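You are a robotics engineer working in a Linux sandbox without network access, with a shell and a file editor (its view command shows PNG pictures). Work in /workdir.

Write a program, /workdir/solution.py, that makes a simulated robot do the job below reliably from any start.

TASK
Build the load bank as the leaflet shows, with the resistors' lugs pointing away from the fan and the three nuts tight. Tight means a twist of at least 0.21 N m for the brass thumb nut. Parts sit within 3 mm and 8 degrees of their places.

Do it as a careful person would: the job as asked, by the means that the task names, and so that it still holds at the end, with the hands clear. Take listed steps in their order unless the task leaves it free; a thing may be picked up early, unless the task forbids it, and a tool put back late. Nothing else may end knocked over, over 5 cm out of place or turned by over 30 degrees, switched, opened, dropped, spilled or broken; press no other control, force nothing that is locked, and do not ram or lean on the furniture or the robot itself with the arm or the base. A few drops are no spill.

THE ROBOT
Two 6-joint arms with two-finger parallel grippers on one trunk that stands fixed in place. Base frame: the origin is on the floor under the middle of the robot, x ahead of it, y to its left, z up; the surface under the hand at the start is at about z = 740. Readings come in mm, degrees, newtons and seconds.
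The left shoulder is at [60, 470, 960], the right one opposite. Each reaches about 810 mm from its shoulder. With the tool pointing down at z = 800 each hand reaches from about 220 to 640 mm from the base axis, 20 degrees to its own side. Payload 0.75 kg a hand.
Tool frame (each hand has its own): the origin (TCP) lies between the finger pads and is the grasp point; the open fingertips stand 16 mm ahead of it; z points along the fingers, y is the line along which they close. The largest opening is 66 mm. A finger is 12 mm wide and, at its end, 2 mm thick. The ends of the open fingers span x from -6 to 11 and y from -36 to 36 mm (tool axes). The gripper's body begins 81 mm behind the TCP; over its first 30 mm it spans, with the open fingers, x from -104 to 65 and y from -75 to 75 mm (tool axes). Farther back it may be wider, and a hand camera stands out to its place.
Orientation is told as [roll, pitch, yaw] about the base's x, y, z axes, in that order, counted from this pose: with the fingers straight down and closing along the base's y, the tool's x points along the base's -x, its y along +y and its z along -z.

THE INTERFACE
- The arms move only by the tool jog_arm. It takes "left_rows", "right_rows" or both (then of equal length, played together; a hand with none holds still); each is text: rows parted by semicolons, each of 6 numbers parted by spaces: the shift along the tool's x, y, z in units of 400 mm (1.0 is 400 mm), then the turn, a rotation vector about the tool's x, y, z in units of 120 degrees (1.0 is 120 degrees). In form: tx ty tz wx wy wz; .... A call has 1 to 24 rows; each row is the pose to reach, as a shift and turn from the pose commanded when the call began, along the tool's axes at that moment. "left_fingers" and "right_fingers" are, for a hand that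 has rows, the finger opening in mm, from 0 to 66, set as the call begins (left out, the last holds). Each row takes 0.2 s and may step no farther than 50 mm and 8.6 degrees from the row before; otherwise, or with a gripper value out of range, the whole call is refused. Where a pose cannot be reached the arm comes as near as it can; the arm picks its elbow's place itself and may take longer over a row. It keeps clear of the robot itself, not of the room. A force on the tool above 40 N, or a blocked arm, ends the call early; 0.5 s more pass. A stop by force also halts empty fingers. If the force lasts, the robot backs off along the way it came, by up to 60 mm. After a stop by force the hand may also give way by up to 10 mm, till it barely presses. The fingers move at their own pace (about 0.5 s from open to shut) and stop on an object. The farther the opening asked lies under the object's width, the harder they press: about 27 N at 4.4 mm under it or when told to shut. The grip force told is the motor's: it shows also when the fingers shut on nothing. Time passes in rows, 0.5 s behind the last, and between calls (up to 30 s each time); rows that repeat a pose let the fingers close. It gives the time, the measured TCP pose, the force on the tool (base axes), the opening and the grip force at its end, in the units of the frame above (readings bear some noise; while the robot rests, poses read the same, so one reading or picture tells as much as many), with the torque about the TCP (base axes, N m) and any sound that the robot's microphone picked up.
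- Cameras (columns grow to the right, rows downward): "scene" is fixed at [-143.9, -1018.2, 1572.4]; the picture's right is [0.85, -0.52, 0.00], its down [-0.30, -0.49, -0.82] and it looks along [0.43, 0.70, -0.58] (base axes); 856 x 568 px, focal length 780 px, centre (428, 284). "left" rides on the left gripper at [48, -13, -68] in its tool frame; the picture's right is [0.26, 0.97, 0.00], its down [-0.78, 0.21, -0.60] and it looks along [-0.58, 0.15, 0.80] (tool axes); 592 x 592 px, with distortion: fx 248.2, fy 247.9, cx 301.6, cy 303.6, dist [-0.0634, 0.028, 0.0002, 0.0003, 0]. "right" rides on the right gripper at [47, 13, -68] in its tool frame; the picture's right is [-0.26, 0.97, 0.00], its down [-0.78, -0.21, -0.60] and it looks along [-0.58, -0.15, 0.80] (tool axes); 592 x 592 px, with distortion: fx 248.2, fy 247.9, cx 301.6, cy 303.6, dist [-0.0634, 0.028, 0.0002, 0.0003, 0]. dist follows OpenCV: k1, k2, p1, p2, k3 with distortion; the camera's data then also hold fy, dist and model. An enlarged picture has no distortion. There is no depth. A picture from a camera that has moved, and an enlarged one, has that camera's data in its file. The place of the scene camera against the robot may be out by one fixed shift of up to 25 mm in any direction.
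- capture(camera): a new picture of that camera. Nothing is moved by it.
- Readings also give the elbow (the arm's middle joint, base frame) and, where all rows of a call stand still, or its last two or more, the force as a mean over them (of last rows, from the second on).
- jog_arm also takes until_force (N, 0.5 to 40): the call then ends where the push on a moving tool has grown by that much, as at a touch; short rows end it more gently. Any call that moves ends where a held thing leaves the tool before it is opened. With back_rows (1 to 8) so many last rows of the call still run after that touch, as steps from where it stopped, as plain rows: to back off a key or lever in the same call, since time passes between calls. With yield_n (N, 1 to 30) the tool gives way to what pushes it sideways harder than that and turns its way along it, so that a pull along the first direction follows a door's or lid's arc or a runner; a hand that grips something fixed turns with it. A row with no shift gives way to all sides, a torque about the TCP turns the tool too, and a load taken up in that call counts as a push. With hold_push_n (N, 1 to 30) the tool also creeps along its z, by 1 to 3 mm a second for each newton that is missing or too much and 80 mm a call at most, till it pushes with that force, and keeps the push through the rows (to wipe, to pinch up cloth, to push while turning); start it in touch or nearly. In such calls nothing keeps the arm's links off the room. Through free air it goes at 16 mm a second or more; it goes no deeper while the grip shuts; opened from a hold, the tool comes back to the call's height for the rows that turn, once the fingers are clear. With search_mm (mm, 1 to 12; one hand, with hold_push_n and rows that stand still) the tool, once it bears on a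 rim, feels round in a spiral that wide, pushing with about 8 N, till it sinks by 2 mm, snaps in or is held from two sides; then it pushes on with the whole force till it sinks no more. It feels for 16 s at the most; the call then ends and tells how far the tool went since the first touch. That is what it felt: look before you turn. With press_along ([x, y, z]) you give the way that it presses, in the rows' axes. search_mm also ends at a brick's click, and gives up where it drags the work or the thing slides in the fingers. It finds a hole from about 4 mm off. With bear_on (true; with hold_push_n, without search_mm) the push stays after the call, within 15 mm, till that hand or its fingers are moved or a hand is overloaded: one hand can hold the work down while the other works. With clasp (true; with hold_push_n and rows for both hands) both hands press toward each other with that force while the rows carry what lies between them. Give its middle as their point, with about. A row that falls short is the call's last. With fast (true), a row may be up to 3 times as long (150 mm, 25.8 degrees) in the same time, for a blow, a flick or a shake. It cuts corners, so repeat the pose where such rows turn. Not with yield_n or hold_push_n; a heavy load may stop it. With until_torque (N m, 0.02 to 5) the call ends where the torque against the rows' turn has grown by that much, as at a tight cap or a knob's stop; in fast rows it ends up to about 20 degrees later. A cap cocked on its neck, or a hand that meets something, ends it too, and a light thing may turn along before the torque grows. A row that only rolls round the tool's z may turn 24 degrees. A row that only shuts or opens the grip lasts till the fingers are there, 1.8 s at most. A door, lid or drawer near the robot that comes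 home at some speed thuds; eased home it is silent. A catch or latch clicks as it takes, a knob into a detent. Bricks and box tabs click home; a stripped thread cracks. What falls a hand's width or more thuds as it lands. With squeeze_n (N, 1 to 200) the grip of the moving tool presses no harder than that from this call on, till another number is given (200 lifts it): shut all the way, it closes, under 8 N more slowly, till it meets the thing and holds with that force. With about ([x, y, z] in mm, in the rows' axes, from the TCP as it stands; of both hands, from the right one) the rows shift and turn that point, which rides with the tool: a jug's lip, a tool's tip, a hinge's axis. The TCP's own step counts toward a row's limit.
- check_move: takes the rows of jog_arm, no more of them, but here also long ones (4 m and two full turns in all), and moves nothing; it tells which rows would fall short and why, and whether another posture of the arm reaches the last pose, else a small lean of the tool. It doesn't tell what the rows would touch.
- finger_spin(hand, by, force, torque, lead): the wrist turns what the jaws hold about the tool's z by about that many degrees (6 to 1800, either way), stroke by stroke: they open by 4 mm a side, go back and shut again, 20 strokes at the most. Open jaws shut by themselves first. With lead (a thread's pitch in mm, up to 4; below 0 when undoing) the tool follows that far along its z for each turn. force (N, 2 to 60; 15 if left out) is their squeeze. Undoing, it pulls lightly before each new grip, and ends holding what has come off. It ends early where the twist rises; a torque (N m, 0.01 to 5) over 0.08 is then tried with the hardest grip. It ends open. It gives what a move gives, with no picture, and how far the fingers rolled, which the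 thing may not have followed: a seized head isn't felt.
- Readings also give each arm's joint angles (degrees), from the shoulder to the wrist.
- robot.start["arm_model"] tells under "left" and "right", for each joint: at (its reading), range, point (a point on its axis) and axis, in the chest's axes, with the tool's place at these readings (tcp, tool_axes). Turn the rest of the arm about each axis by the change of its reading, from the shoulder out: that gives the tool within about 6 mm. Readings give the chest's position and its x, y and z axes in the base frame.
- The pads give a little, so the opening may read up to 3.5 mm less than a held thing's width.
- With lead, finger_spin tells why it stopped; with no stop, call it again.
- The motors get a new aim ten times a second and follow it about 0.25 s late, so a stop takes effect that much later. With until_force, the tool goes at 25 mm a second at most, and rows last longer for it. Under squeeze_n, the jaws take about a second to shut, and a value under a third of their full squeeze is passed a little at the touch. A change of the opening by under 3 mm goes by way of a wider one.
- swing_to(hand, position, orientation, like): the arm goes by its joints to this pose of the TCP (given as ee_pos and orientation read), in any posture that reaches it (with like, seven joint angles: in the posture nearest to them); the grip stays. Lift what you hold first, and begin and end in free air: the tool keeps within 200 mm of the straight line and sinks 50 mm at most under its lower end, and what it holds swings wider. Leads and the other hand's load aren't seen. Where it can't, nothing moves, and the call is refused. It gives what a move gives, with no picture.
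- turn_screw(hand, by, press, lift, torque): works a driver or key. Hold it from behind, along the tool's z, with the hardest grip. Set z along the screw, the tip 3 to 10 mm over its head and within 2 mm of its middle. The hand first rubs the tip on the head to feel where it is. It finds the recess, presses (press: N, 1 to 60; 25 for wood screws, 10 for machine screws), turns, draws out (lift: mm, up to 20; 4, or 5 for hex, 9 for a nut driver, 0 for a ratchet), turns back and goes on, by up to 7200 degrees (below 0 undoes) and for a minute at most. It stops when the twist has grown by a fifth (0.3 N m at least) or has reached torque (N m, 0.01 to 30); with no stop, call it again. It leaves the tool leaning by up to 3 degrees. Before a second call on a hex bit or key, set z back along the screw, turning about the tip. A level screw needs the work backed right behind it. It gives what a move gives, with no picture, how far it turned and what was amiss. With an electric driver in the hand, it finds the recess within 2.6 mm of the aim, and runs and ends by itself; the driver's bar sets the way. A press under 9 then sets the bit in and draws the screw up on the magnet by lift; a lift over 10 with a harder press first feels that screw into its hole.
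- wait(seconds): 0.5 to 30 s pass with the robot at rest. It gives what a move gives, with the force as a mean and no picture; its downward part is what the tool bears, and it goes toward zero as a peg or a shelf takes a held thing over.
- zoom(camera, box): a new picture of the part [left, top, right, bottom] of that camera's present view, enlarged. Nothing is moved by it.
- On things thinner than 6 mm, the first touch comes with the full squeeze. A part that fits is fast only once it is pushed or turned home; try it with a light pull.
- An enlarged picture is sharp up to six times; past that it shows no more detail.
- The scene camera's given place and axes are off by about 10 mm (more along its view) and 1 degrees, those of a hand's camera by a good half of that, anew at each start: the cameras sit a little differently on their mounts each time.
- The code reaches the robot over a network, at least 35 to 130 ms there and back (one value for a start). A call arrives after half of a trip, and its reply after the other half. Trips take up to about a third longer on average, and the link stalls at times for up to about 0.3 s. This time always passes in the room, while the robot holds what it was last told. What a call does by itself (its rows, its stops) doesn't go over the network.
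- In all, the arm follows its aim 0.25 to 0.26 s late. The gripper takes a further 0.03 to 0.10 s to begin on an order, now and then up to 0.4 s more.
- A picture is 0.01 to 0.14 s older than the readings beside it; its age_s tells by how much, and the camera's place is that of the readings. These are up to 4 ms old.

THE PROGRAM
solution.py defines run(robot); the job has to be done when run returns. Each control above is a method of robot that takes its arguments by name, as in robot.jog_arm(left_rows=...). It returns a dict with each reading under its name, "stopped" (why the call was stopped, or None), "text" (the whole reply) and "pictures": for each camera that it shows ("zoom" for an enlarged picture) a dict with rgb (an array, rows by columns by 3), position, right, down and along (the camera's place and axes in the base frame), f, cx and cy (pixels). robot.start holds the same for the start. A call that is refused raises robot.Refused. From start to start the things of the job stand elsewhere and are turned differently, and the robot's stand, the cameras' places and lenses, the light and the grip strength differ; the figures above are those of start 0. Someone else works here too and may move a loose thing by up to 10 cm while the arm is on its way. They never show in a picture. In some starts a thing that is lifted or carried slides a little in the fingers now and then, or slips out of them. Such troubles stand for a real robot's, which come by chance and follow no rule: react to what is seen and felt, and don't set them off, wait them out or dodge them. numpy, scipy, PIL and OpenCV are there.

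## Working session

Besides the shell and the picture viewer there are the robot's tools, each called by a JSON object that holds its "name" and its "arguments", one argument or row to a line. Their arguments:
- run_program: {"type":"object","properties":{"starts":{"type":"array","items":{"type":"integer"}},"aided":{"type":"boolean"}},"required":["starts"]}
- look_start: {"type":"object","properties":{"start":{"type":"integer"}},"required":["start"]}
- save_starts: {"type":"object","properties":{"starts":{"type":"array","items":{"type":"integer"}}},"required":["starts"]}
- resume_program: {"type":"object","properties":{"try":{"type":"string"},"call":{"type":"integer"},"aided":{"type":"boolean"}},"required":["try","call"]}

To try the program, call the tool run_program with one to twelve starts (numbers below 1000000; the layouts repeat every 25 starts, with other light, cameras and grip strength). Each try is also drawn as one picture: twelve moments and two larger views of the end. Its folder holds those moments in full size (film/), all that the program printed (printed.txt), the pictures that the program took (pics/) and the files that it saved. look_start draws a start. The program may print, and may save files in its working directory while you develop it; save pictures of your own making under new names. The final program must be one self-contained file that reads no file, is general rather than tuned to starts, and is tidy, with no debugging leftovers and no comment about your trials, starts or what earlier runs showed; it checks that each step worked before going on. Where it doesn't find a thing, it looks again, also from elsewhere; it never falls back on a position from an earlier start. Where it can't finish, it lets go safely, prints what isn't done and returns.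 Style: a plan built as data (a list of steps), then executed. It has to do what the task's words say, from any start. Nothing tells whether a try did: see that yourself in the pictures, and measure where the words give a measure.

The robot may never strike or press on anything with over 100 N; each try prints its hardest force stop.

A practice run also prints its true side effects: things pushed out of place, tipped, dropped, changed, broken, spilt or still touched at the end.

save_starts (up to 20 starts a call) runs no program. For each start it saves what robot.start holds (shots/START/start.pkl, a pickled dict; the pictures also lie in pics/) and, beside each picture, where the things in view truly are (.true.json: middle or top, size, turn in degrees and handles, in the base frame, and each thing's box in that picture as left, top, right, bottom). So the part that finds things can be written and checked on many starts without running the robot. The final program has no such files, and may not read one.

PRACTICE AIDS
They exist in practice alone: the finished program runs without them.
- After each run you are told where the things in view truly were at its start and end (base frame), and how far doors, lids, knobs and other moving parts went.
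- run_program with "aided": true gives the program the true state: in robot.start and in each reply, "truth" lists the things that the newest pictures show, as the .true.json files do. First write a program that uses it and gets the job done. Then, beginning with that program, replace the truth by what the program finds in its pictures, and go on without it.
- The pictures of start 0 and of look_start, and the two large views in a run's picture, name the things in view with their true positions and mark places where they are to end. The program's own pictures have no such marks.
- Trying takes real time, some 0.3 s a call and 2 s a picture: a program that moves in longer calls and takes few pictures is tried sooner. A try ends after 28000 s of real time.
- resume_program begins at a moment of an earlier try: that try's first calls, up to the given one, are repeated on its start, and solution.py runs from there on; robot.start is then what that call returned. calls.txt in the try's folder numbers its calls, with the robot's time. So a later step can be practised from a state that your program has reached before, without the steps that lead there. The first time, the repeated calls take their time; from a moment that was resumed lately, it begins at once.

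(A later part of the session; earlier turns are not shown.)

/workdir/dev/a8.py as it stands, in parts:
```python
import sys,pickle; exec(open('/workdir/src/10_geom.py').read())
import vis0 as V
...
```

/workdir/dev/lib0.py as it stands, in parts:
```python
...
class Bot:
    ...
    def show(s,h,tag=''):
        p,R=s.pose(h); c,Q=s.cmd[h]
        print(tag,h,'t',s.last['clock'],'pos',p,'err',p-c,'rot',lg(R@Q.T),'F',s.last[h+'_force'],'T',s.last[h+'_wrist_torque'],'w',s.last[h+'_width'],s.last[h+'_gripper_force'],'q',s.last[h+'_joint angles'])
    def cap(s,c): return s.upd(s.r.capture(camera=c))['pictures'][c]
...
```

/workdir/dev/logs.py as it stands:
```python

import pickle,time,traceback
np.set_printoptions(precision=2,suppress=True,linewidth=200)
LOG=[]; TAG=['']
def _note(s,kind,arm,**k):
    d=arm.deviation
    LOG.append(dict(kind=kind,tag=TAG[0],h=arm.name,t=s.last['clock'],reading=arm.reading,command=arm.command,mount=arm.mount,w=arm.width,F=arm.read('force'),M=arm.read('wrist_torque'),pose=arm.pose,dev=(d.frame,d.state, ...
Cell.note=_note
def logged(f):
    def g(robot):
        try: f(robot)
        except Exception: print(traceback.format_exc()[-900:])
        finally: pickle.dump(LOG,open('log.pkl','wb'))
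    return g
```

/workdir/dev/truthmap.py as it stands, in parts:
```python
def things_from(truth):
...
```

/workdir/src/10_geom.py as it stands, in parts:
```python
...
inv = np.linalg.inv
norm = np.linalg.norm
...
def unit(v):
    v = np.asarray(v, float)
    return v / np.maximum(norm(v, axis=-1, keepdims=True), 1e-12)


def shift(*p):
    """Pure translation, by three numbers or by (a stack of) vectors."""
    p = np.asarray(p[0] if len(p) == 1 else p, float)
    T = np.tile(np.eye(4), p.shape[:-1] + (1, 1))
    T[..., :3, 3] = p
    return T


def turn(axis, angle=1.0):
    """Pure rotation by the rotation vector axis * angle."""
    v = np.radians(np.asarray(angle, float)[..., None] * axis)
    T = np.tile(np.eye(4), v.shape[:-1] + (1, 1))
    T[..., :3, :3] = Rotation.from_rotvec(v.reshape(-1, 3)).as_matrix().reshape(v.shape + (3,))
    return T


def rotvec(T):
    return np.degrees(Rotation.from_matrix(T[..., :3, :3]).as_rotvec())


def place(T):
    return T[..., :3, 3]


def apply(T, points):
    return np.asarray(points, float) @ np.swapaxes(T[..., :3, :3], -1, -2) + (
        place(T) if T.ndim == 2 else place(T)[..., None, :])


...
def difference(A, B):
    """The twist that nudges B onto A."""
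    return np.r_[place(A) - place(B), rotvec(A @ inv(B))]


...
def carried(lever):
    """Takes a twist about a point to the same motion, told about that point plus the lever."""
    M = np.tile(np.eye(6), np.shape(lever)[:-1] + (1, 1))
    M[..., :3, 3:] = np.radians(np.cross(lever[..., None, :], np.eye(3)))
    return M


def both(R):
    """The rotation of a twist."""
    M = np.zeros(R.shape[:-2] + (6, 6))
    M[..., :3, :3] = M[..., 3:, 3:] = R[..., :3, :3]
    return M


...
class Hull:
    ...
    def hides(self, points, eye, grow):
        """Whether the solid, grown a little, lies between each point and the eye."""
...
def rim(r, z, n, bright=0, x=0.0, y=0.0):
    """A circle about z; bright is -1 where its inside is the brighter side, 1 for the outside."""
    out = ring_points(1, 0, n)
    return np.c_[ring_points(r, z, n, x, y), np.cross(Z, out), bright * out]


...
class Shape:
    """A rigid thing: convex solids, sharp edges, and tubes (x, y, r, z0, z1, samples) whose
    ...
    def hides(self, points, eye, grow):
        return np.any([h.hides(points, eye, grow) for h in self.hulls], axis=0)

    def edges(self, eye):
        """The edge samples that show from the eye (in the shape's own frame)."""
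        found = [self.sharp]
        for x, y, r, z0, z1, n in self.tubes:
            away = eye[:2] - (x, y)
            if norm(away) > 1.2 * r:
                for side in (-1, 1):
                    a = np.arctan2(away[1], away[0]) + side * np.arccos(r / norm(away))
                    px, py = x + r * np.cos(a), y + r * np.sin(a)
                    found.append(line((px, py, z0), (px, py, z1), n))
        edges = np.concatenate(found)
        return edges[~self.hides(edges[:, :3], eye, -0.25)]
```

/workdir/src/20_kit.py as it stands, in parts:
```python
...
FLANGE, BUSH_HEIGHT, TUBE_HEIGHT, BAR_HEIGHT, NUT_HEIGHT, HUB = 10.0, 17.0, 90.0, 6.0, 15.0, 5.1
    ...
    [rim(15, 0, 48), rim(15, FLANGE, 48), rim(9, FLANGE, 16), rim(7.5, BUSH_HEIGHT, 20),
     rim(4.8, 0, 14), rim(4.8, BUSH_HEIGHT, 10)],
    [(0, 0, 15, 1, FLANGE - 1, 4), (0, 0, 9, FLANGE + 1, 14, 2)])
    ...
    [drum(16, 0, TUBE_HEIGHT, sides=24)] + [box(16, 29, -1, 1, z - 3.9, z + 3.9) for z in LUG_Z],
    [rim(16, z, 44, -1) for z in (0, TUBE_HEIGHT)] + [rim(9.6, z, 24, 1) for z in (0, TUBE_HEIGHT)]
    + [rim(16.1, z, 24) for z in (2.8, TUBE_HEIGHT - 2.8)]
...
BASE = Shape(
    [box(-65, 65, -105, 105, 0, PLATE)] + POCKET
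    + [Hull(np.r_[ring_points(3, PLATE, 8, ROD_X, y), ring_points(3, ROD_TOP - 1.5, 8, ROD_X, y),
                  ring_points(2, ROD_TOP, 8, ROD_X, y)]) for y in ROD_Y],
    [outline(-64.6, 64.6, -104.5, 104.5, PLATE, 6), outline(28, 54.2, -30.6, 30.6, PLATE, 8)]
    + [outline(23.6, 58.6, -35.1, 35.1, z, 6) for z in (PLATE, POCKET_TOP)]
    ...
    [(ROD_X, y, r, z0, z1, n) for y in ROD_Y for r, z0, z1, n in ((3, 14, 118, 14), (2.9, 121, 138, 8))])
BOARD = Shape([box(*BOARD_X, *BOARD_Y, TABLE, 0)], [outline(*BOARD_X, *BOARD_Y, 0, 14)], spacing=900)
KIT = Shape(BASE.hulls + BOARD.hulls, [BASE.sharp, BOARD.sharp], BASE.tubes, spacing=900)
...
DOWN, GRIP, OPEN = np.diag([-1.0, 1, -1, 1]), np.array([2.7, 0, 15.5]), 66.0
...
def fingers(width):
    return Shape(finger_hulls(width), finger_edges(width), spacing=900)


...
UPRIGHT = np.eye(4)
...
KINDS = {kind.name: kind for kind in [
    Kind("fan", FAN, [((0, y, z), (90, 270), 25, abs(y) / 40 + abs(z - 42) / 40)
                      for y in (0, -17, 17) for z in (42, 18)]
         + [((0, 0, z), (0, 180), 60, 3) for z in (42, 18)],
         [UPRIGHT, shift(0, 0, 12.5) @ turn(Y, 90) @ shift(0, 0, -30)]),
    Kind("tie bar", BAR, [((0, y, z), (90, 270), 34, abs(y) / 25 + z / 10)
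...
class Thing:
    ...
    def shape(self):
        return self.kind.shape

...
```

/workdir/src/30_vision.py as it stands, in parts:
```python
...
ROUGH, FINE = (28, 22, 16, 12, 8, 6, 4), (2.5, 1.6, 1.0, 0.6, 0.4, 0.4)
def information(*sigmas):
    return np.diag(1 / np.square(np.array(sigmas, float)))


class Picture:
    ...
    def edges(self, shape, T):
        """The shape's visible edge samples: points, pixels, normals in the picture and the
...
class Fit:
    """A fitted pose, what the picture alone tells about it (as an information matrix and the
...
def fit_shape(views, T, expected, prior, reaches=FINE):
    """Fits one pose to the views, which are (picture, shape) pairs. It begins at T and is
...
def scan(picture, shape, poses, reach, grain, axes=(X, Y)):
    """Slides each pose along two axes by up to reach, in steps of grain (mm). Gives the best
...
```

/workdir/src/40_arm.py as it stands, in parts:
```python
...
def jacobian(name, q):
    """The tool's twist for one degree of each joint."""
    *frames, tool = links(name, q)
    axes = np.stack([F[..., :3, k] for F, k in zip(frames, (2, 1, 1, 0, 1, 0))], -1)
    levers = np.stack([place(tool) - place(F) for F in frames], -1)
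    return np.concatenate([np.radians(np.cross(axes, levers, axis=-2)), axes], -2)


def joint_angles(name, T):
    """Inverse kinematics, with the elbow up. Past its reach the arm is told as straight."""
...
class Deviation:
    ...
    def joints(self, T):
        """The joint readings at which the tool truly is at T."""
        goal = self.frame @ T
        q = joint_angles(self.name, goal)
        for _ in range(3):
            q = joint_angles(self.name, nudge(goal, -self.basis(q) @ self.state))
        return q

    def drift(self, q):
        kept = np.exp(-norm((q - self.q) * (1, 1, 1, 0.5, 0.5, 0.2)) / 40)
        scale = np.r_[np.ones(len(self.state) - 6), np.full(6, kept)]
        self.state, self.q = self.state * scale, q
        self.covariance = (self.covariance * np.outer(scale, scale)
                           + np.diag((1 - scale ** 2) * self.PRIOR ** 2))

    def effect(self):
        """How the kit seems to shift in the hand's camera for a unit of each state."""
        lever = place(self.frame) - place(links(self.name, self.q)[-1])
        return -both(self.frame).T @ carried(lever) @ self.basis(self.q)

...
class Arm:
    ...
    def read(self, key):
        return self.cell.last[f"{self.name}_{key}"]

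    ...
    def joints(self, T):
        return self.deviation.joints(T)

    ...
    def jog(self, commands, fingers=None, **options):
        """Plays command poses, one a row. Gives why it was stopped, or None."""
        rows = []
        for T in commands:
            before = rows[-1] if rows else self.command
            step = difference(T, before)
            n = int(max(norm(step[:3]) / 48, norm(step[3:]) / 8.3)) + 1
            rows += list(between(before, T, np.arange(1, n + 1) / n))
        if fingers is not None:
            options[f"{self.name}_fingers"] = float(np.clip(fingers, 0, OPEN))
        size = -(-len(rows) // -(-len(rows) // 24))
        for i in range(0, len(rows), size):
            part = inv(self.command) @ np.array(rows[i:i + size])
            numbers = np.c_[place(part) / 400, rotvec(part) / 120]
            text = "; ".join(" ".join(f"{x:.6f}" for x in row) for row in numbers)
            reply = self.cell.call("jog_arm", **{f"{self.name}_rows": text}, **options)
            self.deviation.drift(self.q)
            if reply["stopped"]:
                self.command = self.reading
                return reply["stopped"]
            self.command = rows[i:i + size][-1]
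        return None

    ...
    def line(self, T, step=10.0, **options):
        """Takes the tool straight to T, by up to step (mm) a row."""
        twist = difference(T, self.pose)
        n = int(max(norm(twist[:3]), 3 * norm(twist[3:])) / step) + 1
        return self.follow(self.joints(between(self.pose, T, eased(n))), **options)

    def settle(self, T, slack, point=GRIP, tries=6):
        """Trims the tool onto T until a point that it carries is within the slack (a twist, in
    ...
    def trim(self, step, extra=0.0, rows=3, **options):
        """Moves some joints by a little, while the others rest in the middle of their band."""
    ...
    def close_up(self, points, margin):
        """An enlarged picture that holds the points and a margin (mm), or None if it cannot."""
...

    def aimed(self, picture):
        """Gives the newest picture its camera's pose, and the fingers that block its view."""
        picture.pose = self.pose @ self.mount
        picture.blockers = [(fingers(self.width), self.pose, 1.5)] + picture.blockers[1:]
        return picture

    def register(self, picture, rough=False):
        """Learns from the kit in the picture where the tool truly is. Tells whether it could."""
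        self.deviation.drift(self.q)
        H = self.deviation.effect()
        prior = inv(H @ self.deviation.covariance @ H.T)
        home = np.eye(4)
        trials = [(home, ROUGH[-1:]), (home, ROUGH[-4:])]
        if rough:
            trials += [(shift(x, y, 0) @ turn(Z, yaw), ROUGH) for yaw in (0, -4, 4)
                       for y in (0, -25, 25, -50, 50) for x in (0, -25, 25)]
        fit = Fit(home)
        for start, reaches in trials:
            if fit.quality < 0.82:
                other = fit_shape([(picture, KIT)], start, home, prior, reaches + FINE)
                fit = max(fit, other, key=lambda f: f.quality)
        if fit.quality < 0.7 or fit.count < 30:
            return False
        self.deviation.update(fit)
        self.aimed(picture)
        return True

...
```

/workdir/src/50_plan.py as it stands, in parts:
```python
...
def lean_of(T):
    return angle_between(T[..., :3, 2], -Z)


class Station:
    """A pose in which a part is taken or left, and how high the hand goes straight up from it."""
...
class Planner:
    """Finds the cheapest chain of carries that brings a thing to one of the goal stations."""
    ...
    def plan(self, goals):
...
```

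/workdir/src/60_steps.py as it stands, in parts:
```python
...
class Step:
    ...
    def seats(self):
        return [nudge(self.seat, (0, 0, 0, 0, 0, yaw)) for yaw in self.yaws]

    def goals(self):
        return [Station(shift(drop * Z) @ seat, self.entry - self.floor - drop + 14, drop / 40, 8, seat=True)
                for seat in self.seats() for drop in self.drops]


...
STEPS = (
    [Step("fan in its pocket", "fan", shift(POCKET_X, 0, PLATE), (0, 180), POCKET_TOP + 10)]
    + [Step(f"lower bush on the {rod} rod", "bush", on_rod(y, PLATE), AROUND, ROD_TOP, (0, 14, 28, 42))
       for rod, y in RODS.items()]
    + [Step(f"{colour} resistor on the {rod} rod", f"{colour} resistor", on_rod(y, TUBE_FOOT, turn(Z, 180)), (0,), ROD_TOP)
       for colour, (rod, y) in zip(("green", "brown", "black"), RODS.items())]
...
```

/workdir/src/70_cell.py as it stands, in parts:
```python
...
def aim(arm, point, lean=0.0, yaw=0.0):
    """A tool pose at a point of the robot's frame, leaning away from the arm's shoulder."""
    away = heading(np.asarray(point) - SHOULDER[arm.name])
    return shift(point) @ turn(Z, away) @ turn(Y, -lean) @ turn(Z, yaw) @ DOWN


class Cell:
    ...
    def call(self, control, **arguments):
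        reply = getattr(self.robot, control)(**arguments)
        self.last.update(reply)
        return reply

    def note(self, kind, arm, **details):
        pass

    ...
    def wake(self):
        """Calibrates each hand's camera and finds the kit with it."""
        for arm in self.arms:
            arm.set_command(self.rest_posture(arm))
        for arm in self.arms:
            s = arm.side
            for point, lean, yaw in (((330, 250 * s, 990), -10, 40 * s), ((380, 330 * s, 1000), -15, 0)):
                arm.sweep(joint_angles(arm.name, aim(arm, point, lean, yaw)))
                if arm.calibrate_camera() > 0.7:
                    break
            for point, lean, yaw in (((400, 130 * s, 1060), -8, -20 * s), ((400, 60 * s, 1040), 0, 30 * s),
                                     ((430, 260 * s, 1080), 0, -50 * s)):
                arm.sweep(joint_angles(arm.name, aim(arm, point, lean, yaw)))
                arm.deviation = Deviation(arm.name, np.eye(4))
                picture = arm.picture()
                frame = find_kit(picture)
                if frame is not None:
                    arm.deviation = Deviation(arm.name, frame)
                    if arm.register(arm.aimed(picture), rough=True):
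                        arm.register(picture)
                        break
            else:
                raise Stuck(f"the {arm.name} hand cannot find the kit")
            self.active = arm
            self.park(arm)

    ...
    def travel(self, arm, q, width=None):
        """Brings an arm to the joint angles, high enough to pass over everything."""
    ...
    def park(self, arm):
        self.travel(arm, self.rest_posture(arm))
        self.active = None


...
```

View /workdir/pics/m.png

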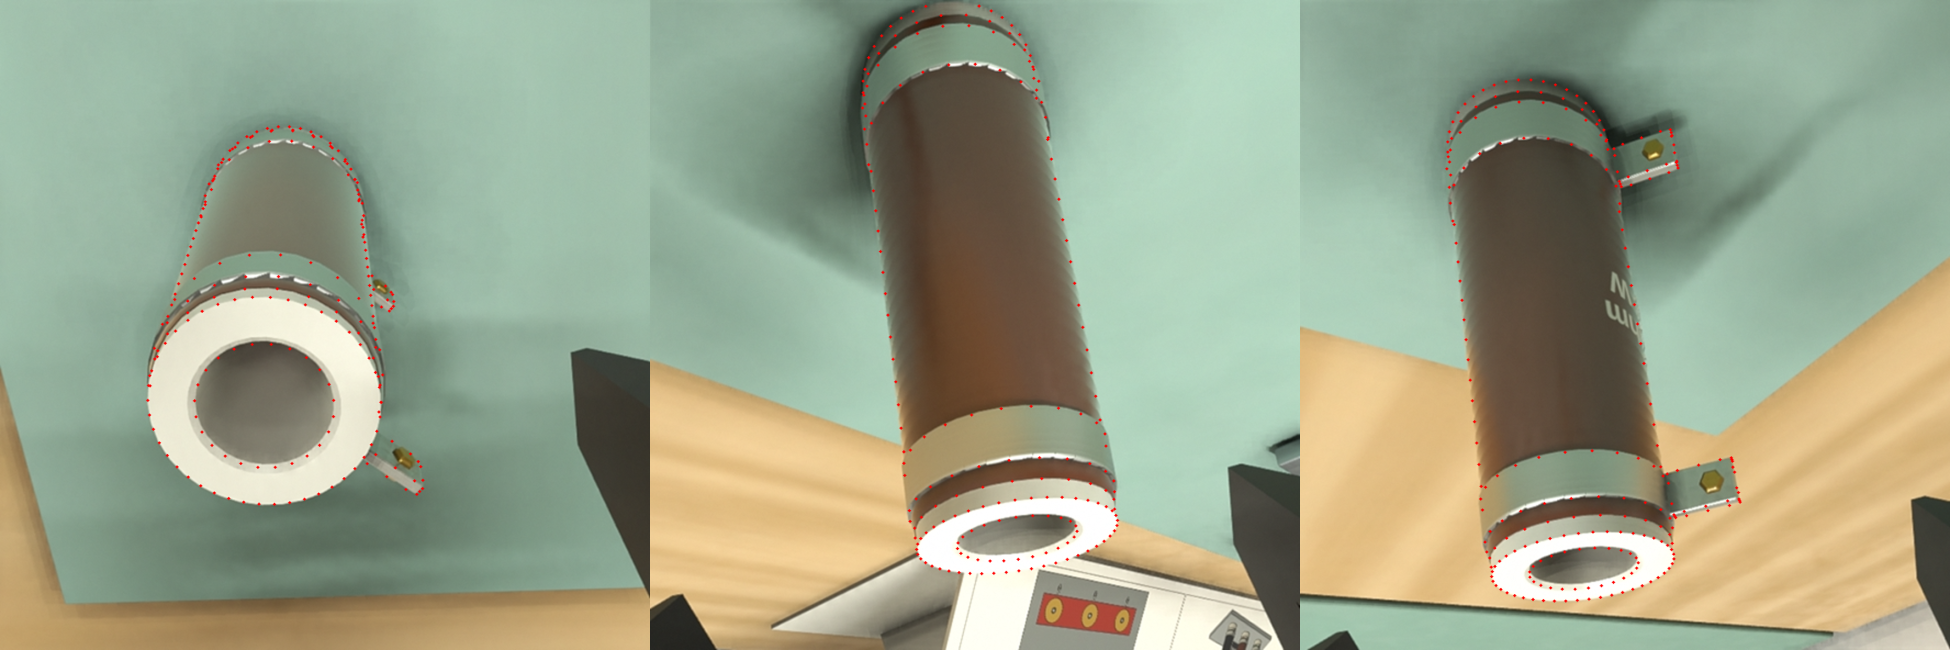

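```bash
cd /workdir; python3 - <<'E'
s=open('src/10_geom.py').read()
s=s.replace('''        edges = np.concatenate(found)
        return edges[~self.hides(edges[:, :3], eye, -0.25)]''','''        edges = np.concatenate(found)
        points = edges[:, :3].copy()
        for end in (self.low[2], self.high[2]):  # the mouth of a bore shows with its end face
            points[np.abs(points[:, 2] - end) < 1.4, 2] = end
        return edges[~self.hides(points, eye, -0.25)]''')
open('src/10_geom.py','w').write(s)
s=open('src/20_kit.py').read()
s=s.replace("[rim(9.6, z, 24, 1) for z in (0, TUBE_HEIGHT)]","[rim(9.35, z, 30, 1) for z in (1, TUBE_HEIGHT - 1)]")
s=s.replace("rim(4.8, 0, 14), rim(4.8, BUSH_HEIGHT, 10)]","rim(4.8, 0, 14), rim(3.5, 1.3, 12), rim(4.8, BUSH_HEIGHT, 10), rim(3.5, BUSH_HEIGHT - 1.3, 8)]")
open('src/20_kit.py','w').write(s)

s=open('src/30_vision.py').read()
s+='''

def find_shape(picture, shape, guesses, reach, prior, axes=(X, Y), tries=4):
    """The best fit of a shape that lies within reach (mm) of one of the guessed poses."""
    grain = max(0.6, reach / 14)
    reaches = tuple(r for r in ROUGH + FINE if r < 2.6 * grain)
    fits = [fit_shape([(picture, shape)], T, T, prior, reaches)
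            for _, T in scan(picture, shape, guesses, reach, grain, axes)[:tries]]
    return max(fits, key=lambda fit: fit.quality, default=Fit(guesses[0]))
'''
open('src/30_vision.py','w').write(s)

s=open('src/40_arm.py').read()
a=s.index("    def aimed(self"); b=s.index("    def register")
s=s[:a]+'''    def aimed(self, picture, subject=None):
        """Gives the newest picture its camera's pose, and what may hide its subject."""
        pose = self.pose
        if self.held is not None:
            self.held.pose = pose @ self.in_hand
        picture.pose = pose @ self.mount
        picture.blockers = [(fingers(self.width), pose, 1.5)] + [
            (thing.shape, thing.pose, 1.5 if thing.step or thing is self.held else 4)
            for thing in self.cell.things if thing is not subject]
        if subject is not None:
            picture.blockers.append((RODS_ALONE, UPRIGHT, 0.7))
        return picture

'''+s[b:]
s=s.replace('''        self.deviation.drift(self.q)
        H = self.deviation.effect()''','''        self.deviation.drift(self.q)
        self.aimed(picture)
        H = self.deviation.effect()''')
s=s.replace('''        if fit.quality < 0.7 or fit.count < 30:
            return False''','''        self.cell.note("register", self, quality=fit.quality, count=fit.count, fit=fit.pose)
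        if fit.quality < 0.62 or fit.count < 24:
            return False''')
open('src/40_arm.py','w').write(s)
s=open('src/20_kit.py').read()
s=s.replace("BOARD = Shape(","RODS_ALONE = Shape(BASE.hulls[1:], spacing=900)\nBOARD = Shape(",1)
open('src/20_kit.py','w').write(s)
s=open('src/70_cell.py').read()
s=s.replace("if arm.register(arm.aimed(picture), rough=True):","if arm.register(picture, rough=True):")
open('src/70_cell.py','w').write(s)
E
cat > src/80_hands.py <<'E'


# ======================================================================================
# Taking parts and putting them in.
# ======================================================================================

def up(height, T):
    return shift(0, 0, height) @ T


def offset(T, U, point):
    """How far a point of a part is shifted, and the part turned, between two poses."""
    return norm(apply(T, point) - apply(U, point)), norm(rotvec(T @ inv(U)))


class Worker(Cell):
    """The moves of one carry."""

    def sight(self, arm, thing, reach=14):
        """Fits a resting thing in a close picture."""
        picture = arm.close_up(apply(thing.pose, thing.shape.corners), reach)
        if picture is None:
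            return Fit(thing.pose)
        arm.aimed(picture, thing)
        ray = unit(thing.middle - picture.eye)
        guesses = [shift(d * ray) @ thing.pose for d in (0, -3, 3, -7, 7)]
        fit = find_shape(picture, thing.shape, guesses, reach, information(8, 8, 4, 2, 2, 8))
        self.note("sight", arm, name=thing.kind.name, quality=fit.quality, fit=fit.pose, guess=thing.pose)
        return fit

    def check_hold(self, arm, extra=np.zeros((0, 3))):
        """Measures how the held thing lies in the fingers. Gives the picture, or None."""
        thing, tool = arm.held, arm.pose
        pose, pinch = tool @ arm.in_hand, apply(tool, GRIP)
        picture = arm.close_up(np.r_[apply(pose, thing.shape.corners), extra], 7)
        arm.aimed(picture, thing)
        R = both(tool)
        M = R.T @ carried(pinch - place(pose))
        prior = M.T @ information(3, 0.4, 3, 1.5, 8, 3) @ M
        guesses = [shift(pinch) @ turn(tool[:3, 1], angle) @ shift(-pinch) @ pose for angle in (0, -4, 4, -9, 9, -16, 16, -25, 25)]
        fit = find_shape(picture, thing.shape, guesses, 8, prior, tool[:3, [0, 2]].T, tries=5)
        self.note("hold", arm, name=thing.kind.name, quality=fit.quality, fit=fit.pose, guess=pose)
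        if fit.quality < 0.35:
            return None
        arm.in_hand = inv(tool) @ fit.pose
        return picture

    def take(self, leg):
        """Picks the thing up. Tells whether it is in the hand."""
        arm, thing = leg.arm, leg.thing
        self.travel(arm, arm.joints(up(45, thing.pose @ leg.grasp)), leg.opening)
        arm.register(arm.picture())
        fit = self.sight(arm, thing)
        if fit.quality < 0.35:
            return False
        thing.pose = fit.pose
        goal = thing.pose @ leg.grasp
        arm.line(up(22, goal))
        arm.settle(up(22, goal), (1.3, 1.3, 4, 2, 2, 2), tries=3)
        arm.line(up(1, goal), 6)
        arm.settle(goal, (1, 1, 0.8, 1.5, 1.5, 1.5), tries=5)
        self.note("at grasp", arm, goal=goal)
        in_hand = inv(arm.pose) @ thing.pose
        arm.fingers(0, rows=3)
        self.note("shut", arm, force=arm.read("gripper_force"))
        if not leg.width - 5 < arm.width < leg.width + 3:
            arm.fingers(leg.opening)
            arm.line(up(45, goal))
            return False
        in_hand = shift(0, -apply(in_hand, apply(leg.grasp, GRIP))[1], 0) @ in_hand
        arm.held, arm.in_hand = thing, in_hand
        arm.line(up(45, goal))
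        return self.check_hold(arm) is not None

    def descend(self, arm, tool, step=6.0):
        """Lowers the tool to a pose. Gives by how much it stays above it."""
        arm.line(tool, step)
        lag = place(arm.pose)[2] - place(tool)[2]
        self.note("descend", arm, goal=tool, lag=lag)
        return lag

    def release(self, arm, leg, rise):
        thing, tool = arm.held, arm.pose
        thing.pose = tool @ arm.in_hand
        arm.fingers(min(OPEN, leg.width + 9), rows=3)
        arm.held = None
        self.note("released", arm)
        arm.line(up(rise, tool))

    def set_down(self, leg):
        arm, station = leg.arm, leg.station
        self.travel(arm, arm.joints(up(30, station.pose @ inv(arm.in_hand))))
        arm.register(arm.picture())
        self.check_hold(arm)
        goal = station.pose @ inv(arm.in_hand)
        arm.line(up(8, goal))
        arm.settle(up(8, goal), (3, 3, 3, 1, 1, 3), tries=3)
        for depth in (-1.5, -5, -9):
            if self.descend(arm, up(depth, goal), 3) > 1.5:
                break
        self.release(arm, leg, 45)

    def line_up(self, leg, step):
        """Brings the held part over its rod or pocket, just clear of it."""
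        arm = leg.arm
        seat = shift(0, 0, step.seat[2, 3] - leg.station.pose[2, 3]) @ leg.station.pose
        entry = up(step.entry - step.floor, seat)
        mouth = apply(inv(seat), np.r_[place(seat)[:2], step.floor])
        self.travel(arm, arm.joints(up(16, entry) @ inv(arm.in_hand)))
        arm.register(arm.picture())
        picture = self.check_hold(arm, np.array([np.r_[place(seat)[:2], step.entry - 30]]))
        arm.register(picture)
        goal = up(5, entry) @ inv(arm.in_hand)
        arm.line(goal, 5)
        left = arm.settle(goal, (0.45, 0.45, 2, 1.2, 1.2, 1.2), apply(arm.in_hand, mouth), tries=10)
        self.note("lined up", arm, left=left, goal=goal)
        return seat, entry

    def plunge(self, arm, depth):
        """A short way down by the one or two joints that do it most nearly straight."""
        J = both(arm.deviation.frame).T @ jacobian(arm.name, arm.q)
        weights = np.array([1, 1, 1, 0.5, 0.5, 0.5])[:, None]
        options = []
        for used in ([1], [1, 4], [1, 2], [1, 2, 4]):
            A = J[:, used] * weights
            step = np.zeros(6)
            step[used] = np.linalg.lstsq(A, np.array([0, 0, -depth, 0, 0, 0]), rcond=None)[0]
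            miss = (J @ step * weights[:, 0])[[0, 1, 3, 4]]
            options.append((norm(miss) ** 2 + norm((J * arm.SCATTER)[:2, used]) ** 2, tuple(step)))
        before = arm.pose
        arm.trim(np.array(min(options)[1]), rows=6)
        sunk = place(before)[2] - place(arm.pose)[2]
        self.note("plunge", arm, sunk=sunk, moved=difference(arm.pose, before))
        return sunk

    def put_in(self, leg, step):
        arm = leg.arm
        seat, entry = self.line_up(leg, step)
        self.check_hold(arm, np.array([np.r_[place(seat)[:2], step.entry - 30]]))
        self.plunge(arm, 13)
        self.check_hold(arm)
        goal = leg.station.pose @ inv(arm.in_hand)
        left = place(arm.pose)[2] - place(goal)[2]
        for height in np.linspace(left, 0, int(left / 40) + 2)[1:]:
            if self.descend(arm, up(height - (height == 0), goal)) > 6:
                break
        self.check_hold(arm)
        self.release(arm, leg, leg.station.rise)
        leg.thing.pose, leg.thing.step = seat, step
        arm.register(arm.picture())
        return self.sight(arm, leg.thing, 6)
E
cat > dev/e7.py <<'E'

def carry(c,step,stop_before=False):
    for n in range(5):
        cand=[x for x in c.things if x.kind is step.kind and x.step is None and (step.kind.name!='bush' or (x.pose[2,2]>0)==(step.seat[2,2]>0))]
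        if n and last in cand: cand=[last]
        legs=[l for l in(Planner(c.arms,c.things,x).plan(step.goals()) for x in cand) if l]
        l=min(legs,key=lambda l:l.cost); last=l.thing; TAG[0]=step.title
        c.note('leg',l.arm,lean=(lean_of(l.thing.pose@l.grasp),lean_of(l.station.pose@l.grasp)),seat=l.station.seat,station=l.station.pose)
        if not c.take(l): print('take failed',step.title); return None
        if not l.station.seat: c.set_down(l); continue
        if stop_before: return l
        f=c.put_in(l,step); print(step.title[:18],int(c.last['clock']),'q%.2f'%f.quality,difference(f.pose,l.thing.pose)); return l
@logged
def run(robot):
    c=Worker(robot); B,c.things=things_from(robot.start['truth']); c.wake()
    for a in c.arms:
        for p,lean,yaw in(((430,260*a.side,1000),0,-50*a.side),((330,150*a.side,950),10,60*a.side)):
            c.travel(a,joint_angles(a.name,aim(a,p,lean,yaw))); a.register(a.picture())
    key=tuple(B[:2].round())
    if key==(470,-40):
        step=STEPS[-1]; step.goals=lambda:[Station(s,28,0,8,seat=True) for s in step.seats()]
        KINDS['nut'].grasps=KINDS['nut'].grasps@shift(2.7,0,0)
        l=carry(c,step,True); a=l.arm; c.line_up(l,step); c.check_hold(a); print('sunk',c.plunge(a,11),place(a.pose@a.in_hand)); c.check_hold(a); print(place(a.pose@a.in_hand))
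        for k in range(5):
            r=c.call('finger_spin',hand=a.name,by=360 if k<3 else 1080,lead=1,torque=0.3); print(int(r['clock']),place(a.pose),[t for t in r['text'].split('\n') if ':' not in t[:22] or 'stop' in t])
            a.command=a.reading; a.held=None; a.close_up(np.array([place(step.seat)+(0,0,15)]),30)
        a.line(up(40,a.pose)); a.close_up(np.array([place(step.seat)+(0,0,15)]),30); c.park(a); return
    order={(520,-90):[0,3,6,9],(470,-140):[1,4,7,10],(470,-90):[0,2,5,8,10]}[key]
    for k in order:
        if carry(c,STEPS[k]) is None: break
    c.park(c.active)
E
./build.sh dev/logs.py dev/truthmap.py dev/e7.py
```

```text
1503 solution.py
```

{"name": "run_program", "arguments": {
  "starts": [1,3,5,12],
  "aided": true
}}

```text
start 1: the program ran to its end; ended at 235 s after 160 calls; force stops 0; side effects: none; picture: runs/010_start1/film.png
truly, at the start (base frame, mm): ceramic bush middle [302.0, -48.0, 748.0], turned -77.0 degrees; ceramic bush middle [395.0, -270.0, 758.0], turned 180.0 degrees; green resistor middle [467.0, 264.0, 793.0], turned -54.0 degrees; ceramic bush middle [402.0, 65.0, 756.0], turned 110.0 degrees; ceramic bush middle [395.0, -330.0, 758.0], turned 180.0 degrees; brown resistor middle [563.0, -403.0, 793.0], turned 140.0 degrees; ceramic bush middle [387.0, 298.0, 756.0], turned 150.0 degrees; ceramic bush middle [395.0, -390.0, 758.0], turned 180.0 degrees; black resistor middle [495.0, 71.0, 793.0], turned -50.0 degrees; red tie bar middle [595.0, 160.0, 763.0], turned -90.0 degrees; cooling fan middle [619.0, -67.0, 778.0], turned -93.0 degrees; brass thumb nut middle [377.0, -173.0, 755.0], turned -168.0 degrees; brass thumb nut middle [300.0, -266.0, 747.0], turned -29.0 degrees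; brass thumb nut middle [472.0, -261.0, 755.0], turned -101.0 degrees; load bank kit board middle [495.0, -90.0, 750.0], turned -90.0 degrees; load bank base middle [520.0, -90.0, 818.0], turned -90.0 degrees
truly, at the end (base frame, mm): ceramic bush middle [302.0, -48.0, 748.0], turned -77.0 degrees; ceramic bush middle [495.0, -155.0, 860.0], turned -165.0 degrees; green resistor middle [467.0, 264.0, 793.0], turned -54.0 degrees; ceramic bush middle [495.0, -155.0, 766.0], turned -180.0 degrees; ceramic bush middle [395.0, -330.0, 758.0], turned 180.0 degrees; brown resistor middle [563.0, -403.0, 793.0], turned 140.0 degrees; ceramic bush middle [387.0, 298.0, 756.0], turned 150.0 degrees; ceramic bush middle [395.0, -390.0, 758.0], turned 180.0 degrees; black resistor middle [488.0, -154.0, 813.0], turned -90.0 degrees; red tie bar middle [595.0, 160.0, 763.0], turned -90.0 degrees; cooling fan middle [561.0, -90.0, 788.0], turned -90.0 degrees; brass thumb nut middle [377.0, -173.0, 755.0], turned -168.0 degrees; brass thumb nut middle [300.0, -266.0, 747.0], turned -29.0 degrees; brass thumb nut middle [472.0, -261.0, 755.0], turned -101.0 degrees
fan in its pocket 87 q0.91 [ 0.4  -0.5   0.4  -1.05 -0.23  0.35]
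lower bush on the  144 q0.96 [-0.13 -0.01 -0.71  0.06  0.18 -0.  ]
black resistor on  197 q0.78 [-2.17  1.16  0.84 -0.    0.84  0.15]
upper bush on the  230 q0.85 [-0.21  0.42  0.02 -0.01 -0.02  0.  ]

start 3: the program ran to its end; ended at 264 s after 63 calls; force stops 0; side effects: none; picture: runs/010_start3/film.png
truly, at the start (base frame, mm): ceramic bush middle [596.0, -52.0, 756.0], turned -128.0 degrees; ceramic bush middle [345.0, -220.0, 758.0], turned 180.0 degrees; green resistor middle [403.0, 127.0, 793.0], turned -33.0 degrees; ceramic bush middle [423.0, 322.0, 756.0], turned 122.0 degrees; ceramic bush middle [345.0, -280.0, 758.0], turned 180.0 degrees; brown resistor middle [313.0, -431.0, 793.0], turned 6.0 degrees; ceramic bush middle [497.0, 150.0, 756.0], turned 179.0 degrees; ceramic bush middle [345.0, -340.0, 758.0], turned 180.0 degrees; black resistor middle [605.0, 77.0, 793.0], turned 145.0 degrees; red tie bar middle [545.0, 210.0, 763.0], turned -90.0 degrees; cooling fan middle [599.0, -217.0, 778.0], turned -63.0 degrees; brass thumb nut middle [293.0, 46.0, 755.0], turned -26.0 degrees; brass thumb nut middle [608.0, 143.0, 755.0], turned -62.0 degrees; brass thumb nut middle [287.0, -306.0, 755.0], turned -177.0 degrees; load bank kit board middle [445.0, -40.0, 750.0], turned -90.0 degrees; load bank base middle [470.0, -40.0, 818.0], turned -90.0 degrees
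truly, at the end (base frame, mm): ceramic bush middle [596.0, -52.0, 756.0], turned -128.0 degrees; ceramic bush middle [345.0, -220.0, 758.0], turned 180.0 degrees; green resistor middle [403.0, 127.0, 793.0], turned -33.0 degrees; ceramic bush middle [423.0, 322.0, 756.0], turned 122.0 degrees; ceramic bush middle [345.0, -280.0, 758.0], turned 180.0 degrees; brown resistor middle [313.0, -431.0, 793.0], turned 6.0 degrees; ceramic bush middle [497.0, 150.0, 756.0], turned 179.0 degrees; ceramic bush middle [345.0, -340.0, 758.0], turned 180.0 degrees; black resistor middle [605.0, 77.0, 793.0], turned 145.0 degrees; red tie bar middle [545.0, 210.0, 763.0], turned -90.0 degrees; cooling fan middle [599.0, -217.0, 778.0], turned -63.0 degrees; brass thumb nut middle [445.0, -105.0, 887.0], turned -98.0 degrees; brass thumb nut middle [608.0, 143.0, 755.0], turned -62.0 degrees; brass thumb nut middle [287.0, -306.0, 755.0], turned -177.0 degrees
sunk 9.074350053281137 [-25.44 -65.15 134.11]
[-26.38 -66.02 134.49]
115 [-24.56 -64.75 156.69] ['stopped: the arm has no room for the strokes']
142 [-24.96 -65.79 153.9 ] ['stopped: the arm has no room for the strokes']
199 [-23.15 -64.14 146.6 ] ['stopped: the arm has no room for the strokes']
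224 [-23.18 -64.18 151.92] ['stopped: the arm has no room for the strokes']
258 [-22.2  -65.64 179.39] ['stopped: the force on the tool changed by as much as was asked; the commanded pose is now the measured one']

start 5: the program ran to its end; ended at 205 s after 141 calls; force stops 0; side effects: none; picture: runs/010_start5/film.png
truly, at the start (base frame, mm): ceramic bush middle [494.0, 26.0, 756.0], turned 157.0 degrees; ceramic bush middle [345.0, -320.0, 758.0], turned 180.0 degrees; green resistor middle [407.0, 241.0, 793.0], turned 157.0 degrees; ceramic bush middle [319.0, 138.0, 756.0], turned 65.0 degrees; ceramic bush middle [345.0, -380.0, 758.0], turned 180.0 degrees; brown resistor middle [308.0, -260.0, 793.0], turned -115.0 degrees; ceramic bush middle [350.0, 197.0, 756.0], turned -105.0 degrees; ceramic bush middle [345.0, -440.0, 758.0], turned 180.0 degrees; black resistor middle [607.0, 46.0, 793.0], turned 94.0 degrees; red tie bar middle [545.0, 110.0, 763.0], turned -90.0 degrees; cooling fan middle [501.0, -293.0, 778.0], turned -138.0 degrees; brass thumb nut middle [277.0, 54.0, 755.0], turned -167.0 degrees; brass thumb nut middle [601.0, -230.0, 755.0], turned -125.0 degrees; brass thumb nut middle [499.0, -435.0, 755.0], turned -9.0 degrees; load bank kit board middle [445.0, -140.0, 750.0], turned -90.0 degrees; load bank base middle [470.0, -140.0, 818.0], turned -90.0 degrees
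truly, at the end (base frame, mm): ceramic bush middle [445.0, -75.0, 766.0], turned 135.0 degrees; ceramic bush middle [445.0, -76.0, 859.0], turned 180.0 degrees; green resistor middle [438.0, -75.0, 813.0], turned -91.0 degrees; ceramic bush middle [345.0, -380.0, 758.0], turned 180.0 degrees; brown resistor middle [308.0, -260.0, 793.0], turned -115.0 degrees; ceramic bush middle [345.0, -440.0, 758.0], turned 180.0 degrees; black resistor middle [607.0, 46.0, 793.0], turned 94.0 degrees; red tie bar middle [446.0, -139.0, 873.0], turned -90.0 degrees; cooling fan middle [501.0, -293.0, 778.0], turned -138.0 degrees; brass thumb nut middle [601.0, -230.0, 755.0], turned -125.0 degrees; brass thumb nut middle [499.0, -435.0, 755.0], turned -9.0 degrees
lower bush on the  79 q0.93 [ 0.21 -0.31 -1.07 -0.16 -0.01 -0.01]
green resistor on  118 q0.71 [ 0.4  -0.24 -0.6   0.15 -0.22 -1.44]
upper bush on the  158 q0.81 [-0.15 -0.36  0.1  -0.08 -0.04  0.01]
tie bar over the r 199 q0.99 [ 0.65  1.38  0.54 -0.02  1.54 -0.02]

start 12: the program ran to its end; ended at 245 s after 173 calls; force stops 0; side effects: none; picture: runs/010_start12/film.png
truly, at the start (base frame, mm): ceramic bush middle [383.0, 179.0, 756.0], turned 179.0 degrees; ceramic bush middle [345.0, -270.0, 758.0], turned -180.0 degrees; green resistor middle [439.0, 61.0, 793.0], turned 98.0 degrees; ceramic bush middle [326.0, 262.0, 756.0], turned 111.0 degrees; ceramic bush middle [345.0, -330.0, 758.0], turned -180.0 degrees; brown resistor middle [298.0, -22.0, 793.0], turned 20.0 degrees; ceramic bush middle [278.0, -88.0, 756.0], turned -121.0 degrees; ceramic bush middle [345.0, -390.0, 758.0], turned -180.0 degrees; black resistor middle [296.0, 148.0, 793.0], turned -173.0 degrees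; red tie bar middle [545.0, 160.0, 763.0], turned -90.0 degrees; cooling fan middle [606.0, -160.0, 778.0], turned -102.0 degrees; brass thumb nut middle [387.0, 267.0, 755.0], turned -143.0 degrees; brass thumb nut middle [391.0, 127.0, 755.0], turned -74.0 degrees; brass thumb nut middle [274.0, 82.0, 755.0], turned 142.0 degrees; load bank kit board middle [445.0, -90.0, 750.0], turned -90.0 degrees; load bank base middle [470.0, -90.0, 818.0], turned -90.0 degrees
truly, at the end (base frame, mm): ceramic bush middle [383.0, 179.0, 756.0], turned 179.0 degrees; ceramic bush middle [345.0, -270.0, 758.0], turned 180.0 degrees; green resistor middle [439.0, 61.0, 793.0], turned 98.0 degrees; ceramic bush middle [326.0, 262.0, 756.0], turned 111.0 degrees; ceramic bush middle [345.0, -330.0, 758.0], turned 180.0 degrees; brown resistor middle [438.0, -91.0, 813.0], turned -86.0 degrees; ceramic bush middle [445.0, -90.0, 766.0], turned 150.0 degrees; black resistor middle [296.0, 148.0, 793.0], turned -173.0 degrees; red tie bar middle [446.0, -89.0, 871.0], turned -90.0 degrees; cooling fan middle [511.0, -90.0, 788.0], turned -90.0 degrees; brass thumb nut middle [387.0, 267.0, 755.0], turned -143.0 degrees; brass thumb nut middle [391.0, 127.0, 755.0], turned -75.0 degrees; brass thumb nut middle [274.0, 82.0, 755.0], turned 142.0 degrees
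fan in its pocket 83 q0.93 [ 0.39 -0.15  0.33  0.19 -0.11 -0.25]
lower bush on the  118 q0.92 [-0.4  -0.48 -0.5   0.02  0.03 -0.  ]
brown resistor on  162 q0.67 [-0.2  -0.59  2.5  -0.04  0.09 -0.04]
upper bush on the  199 q1.00 [-0.51 -0.05 -0.2   0.07 -0.07 -0.  ]
tie bar over the r 240 q0.98 [ 0.56  0.26 -0.12 -0.02 -0.65 -0.23]
```

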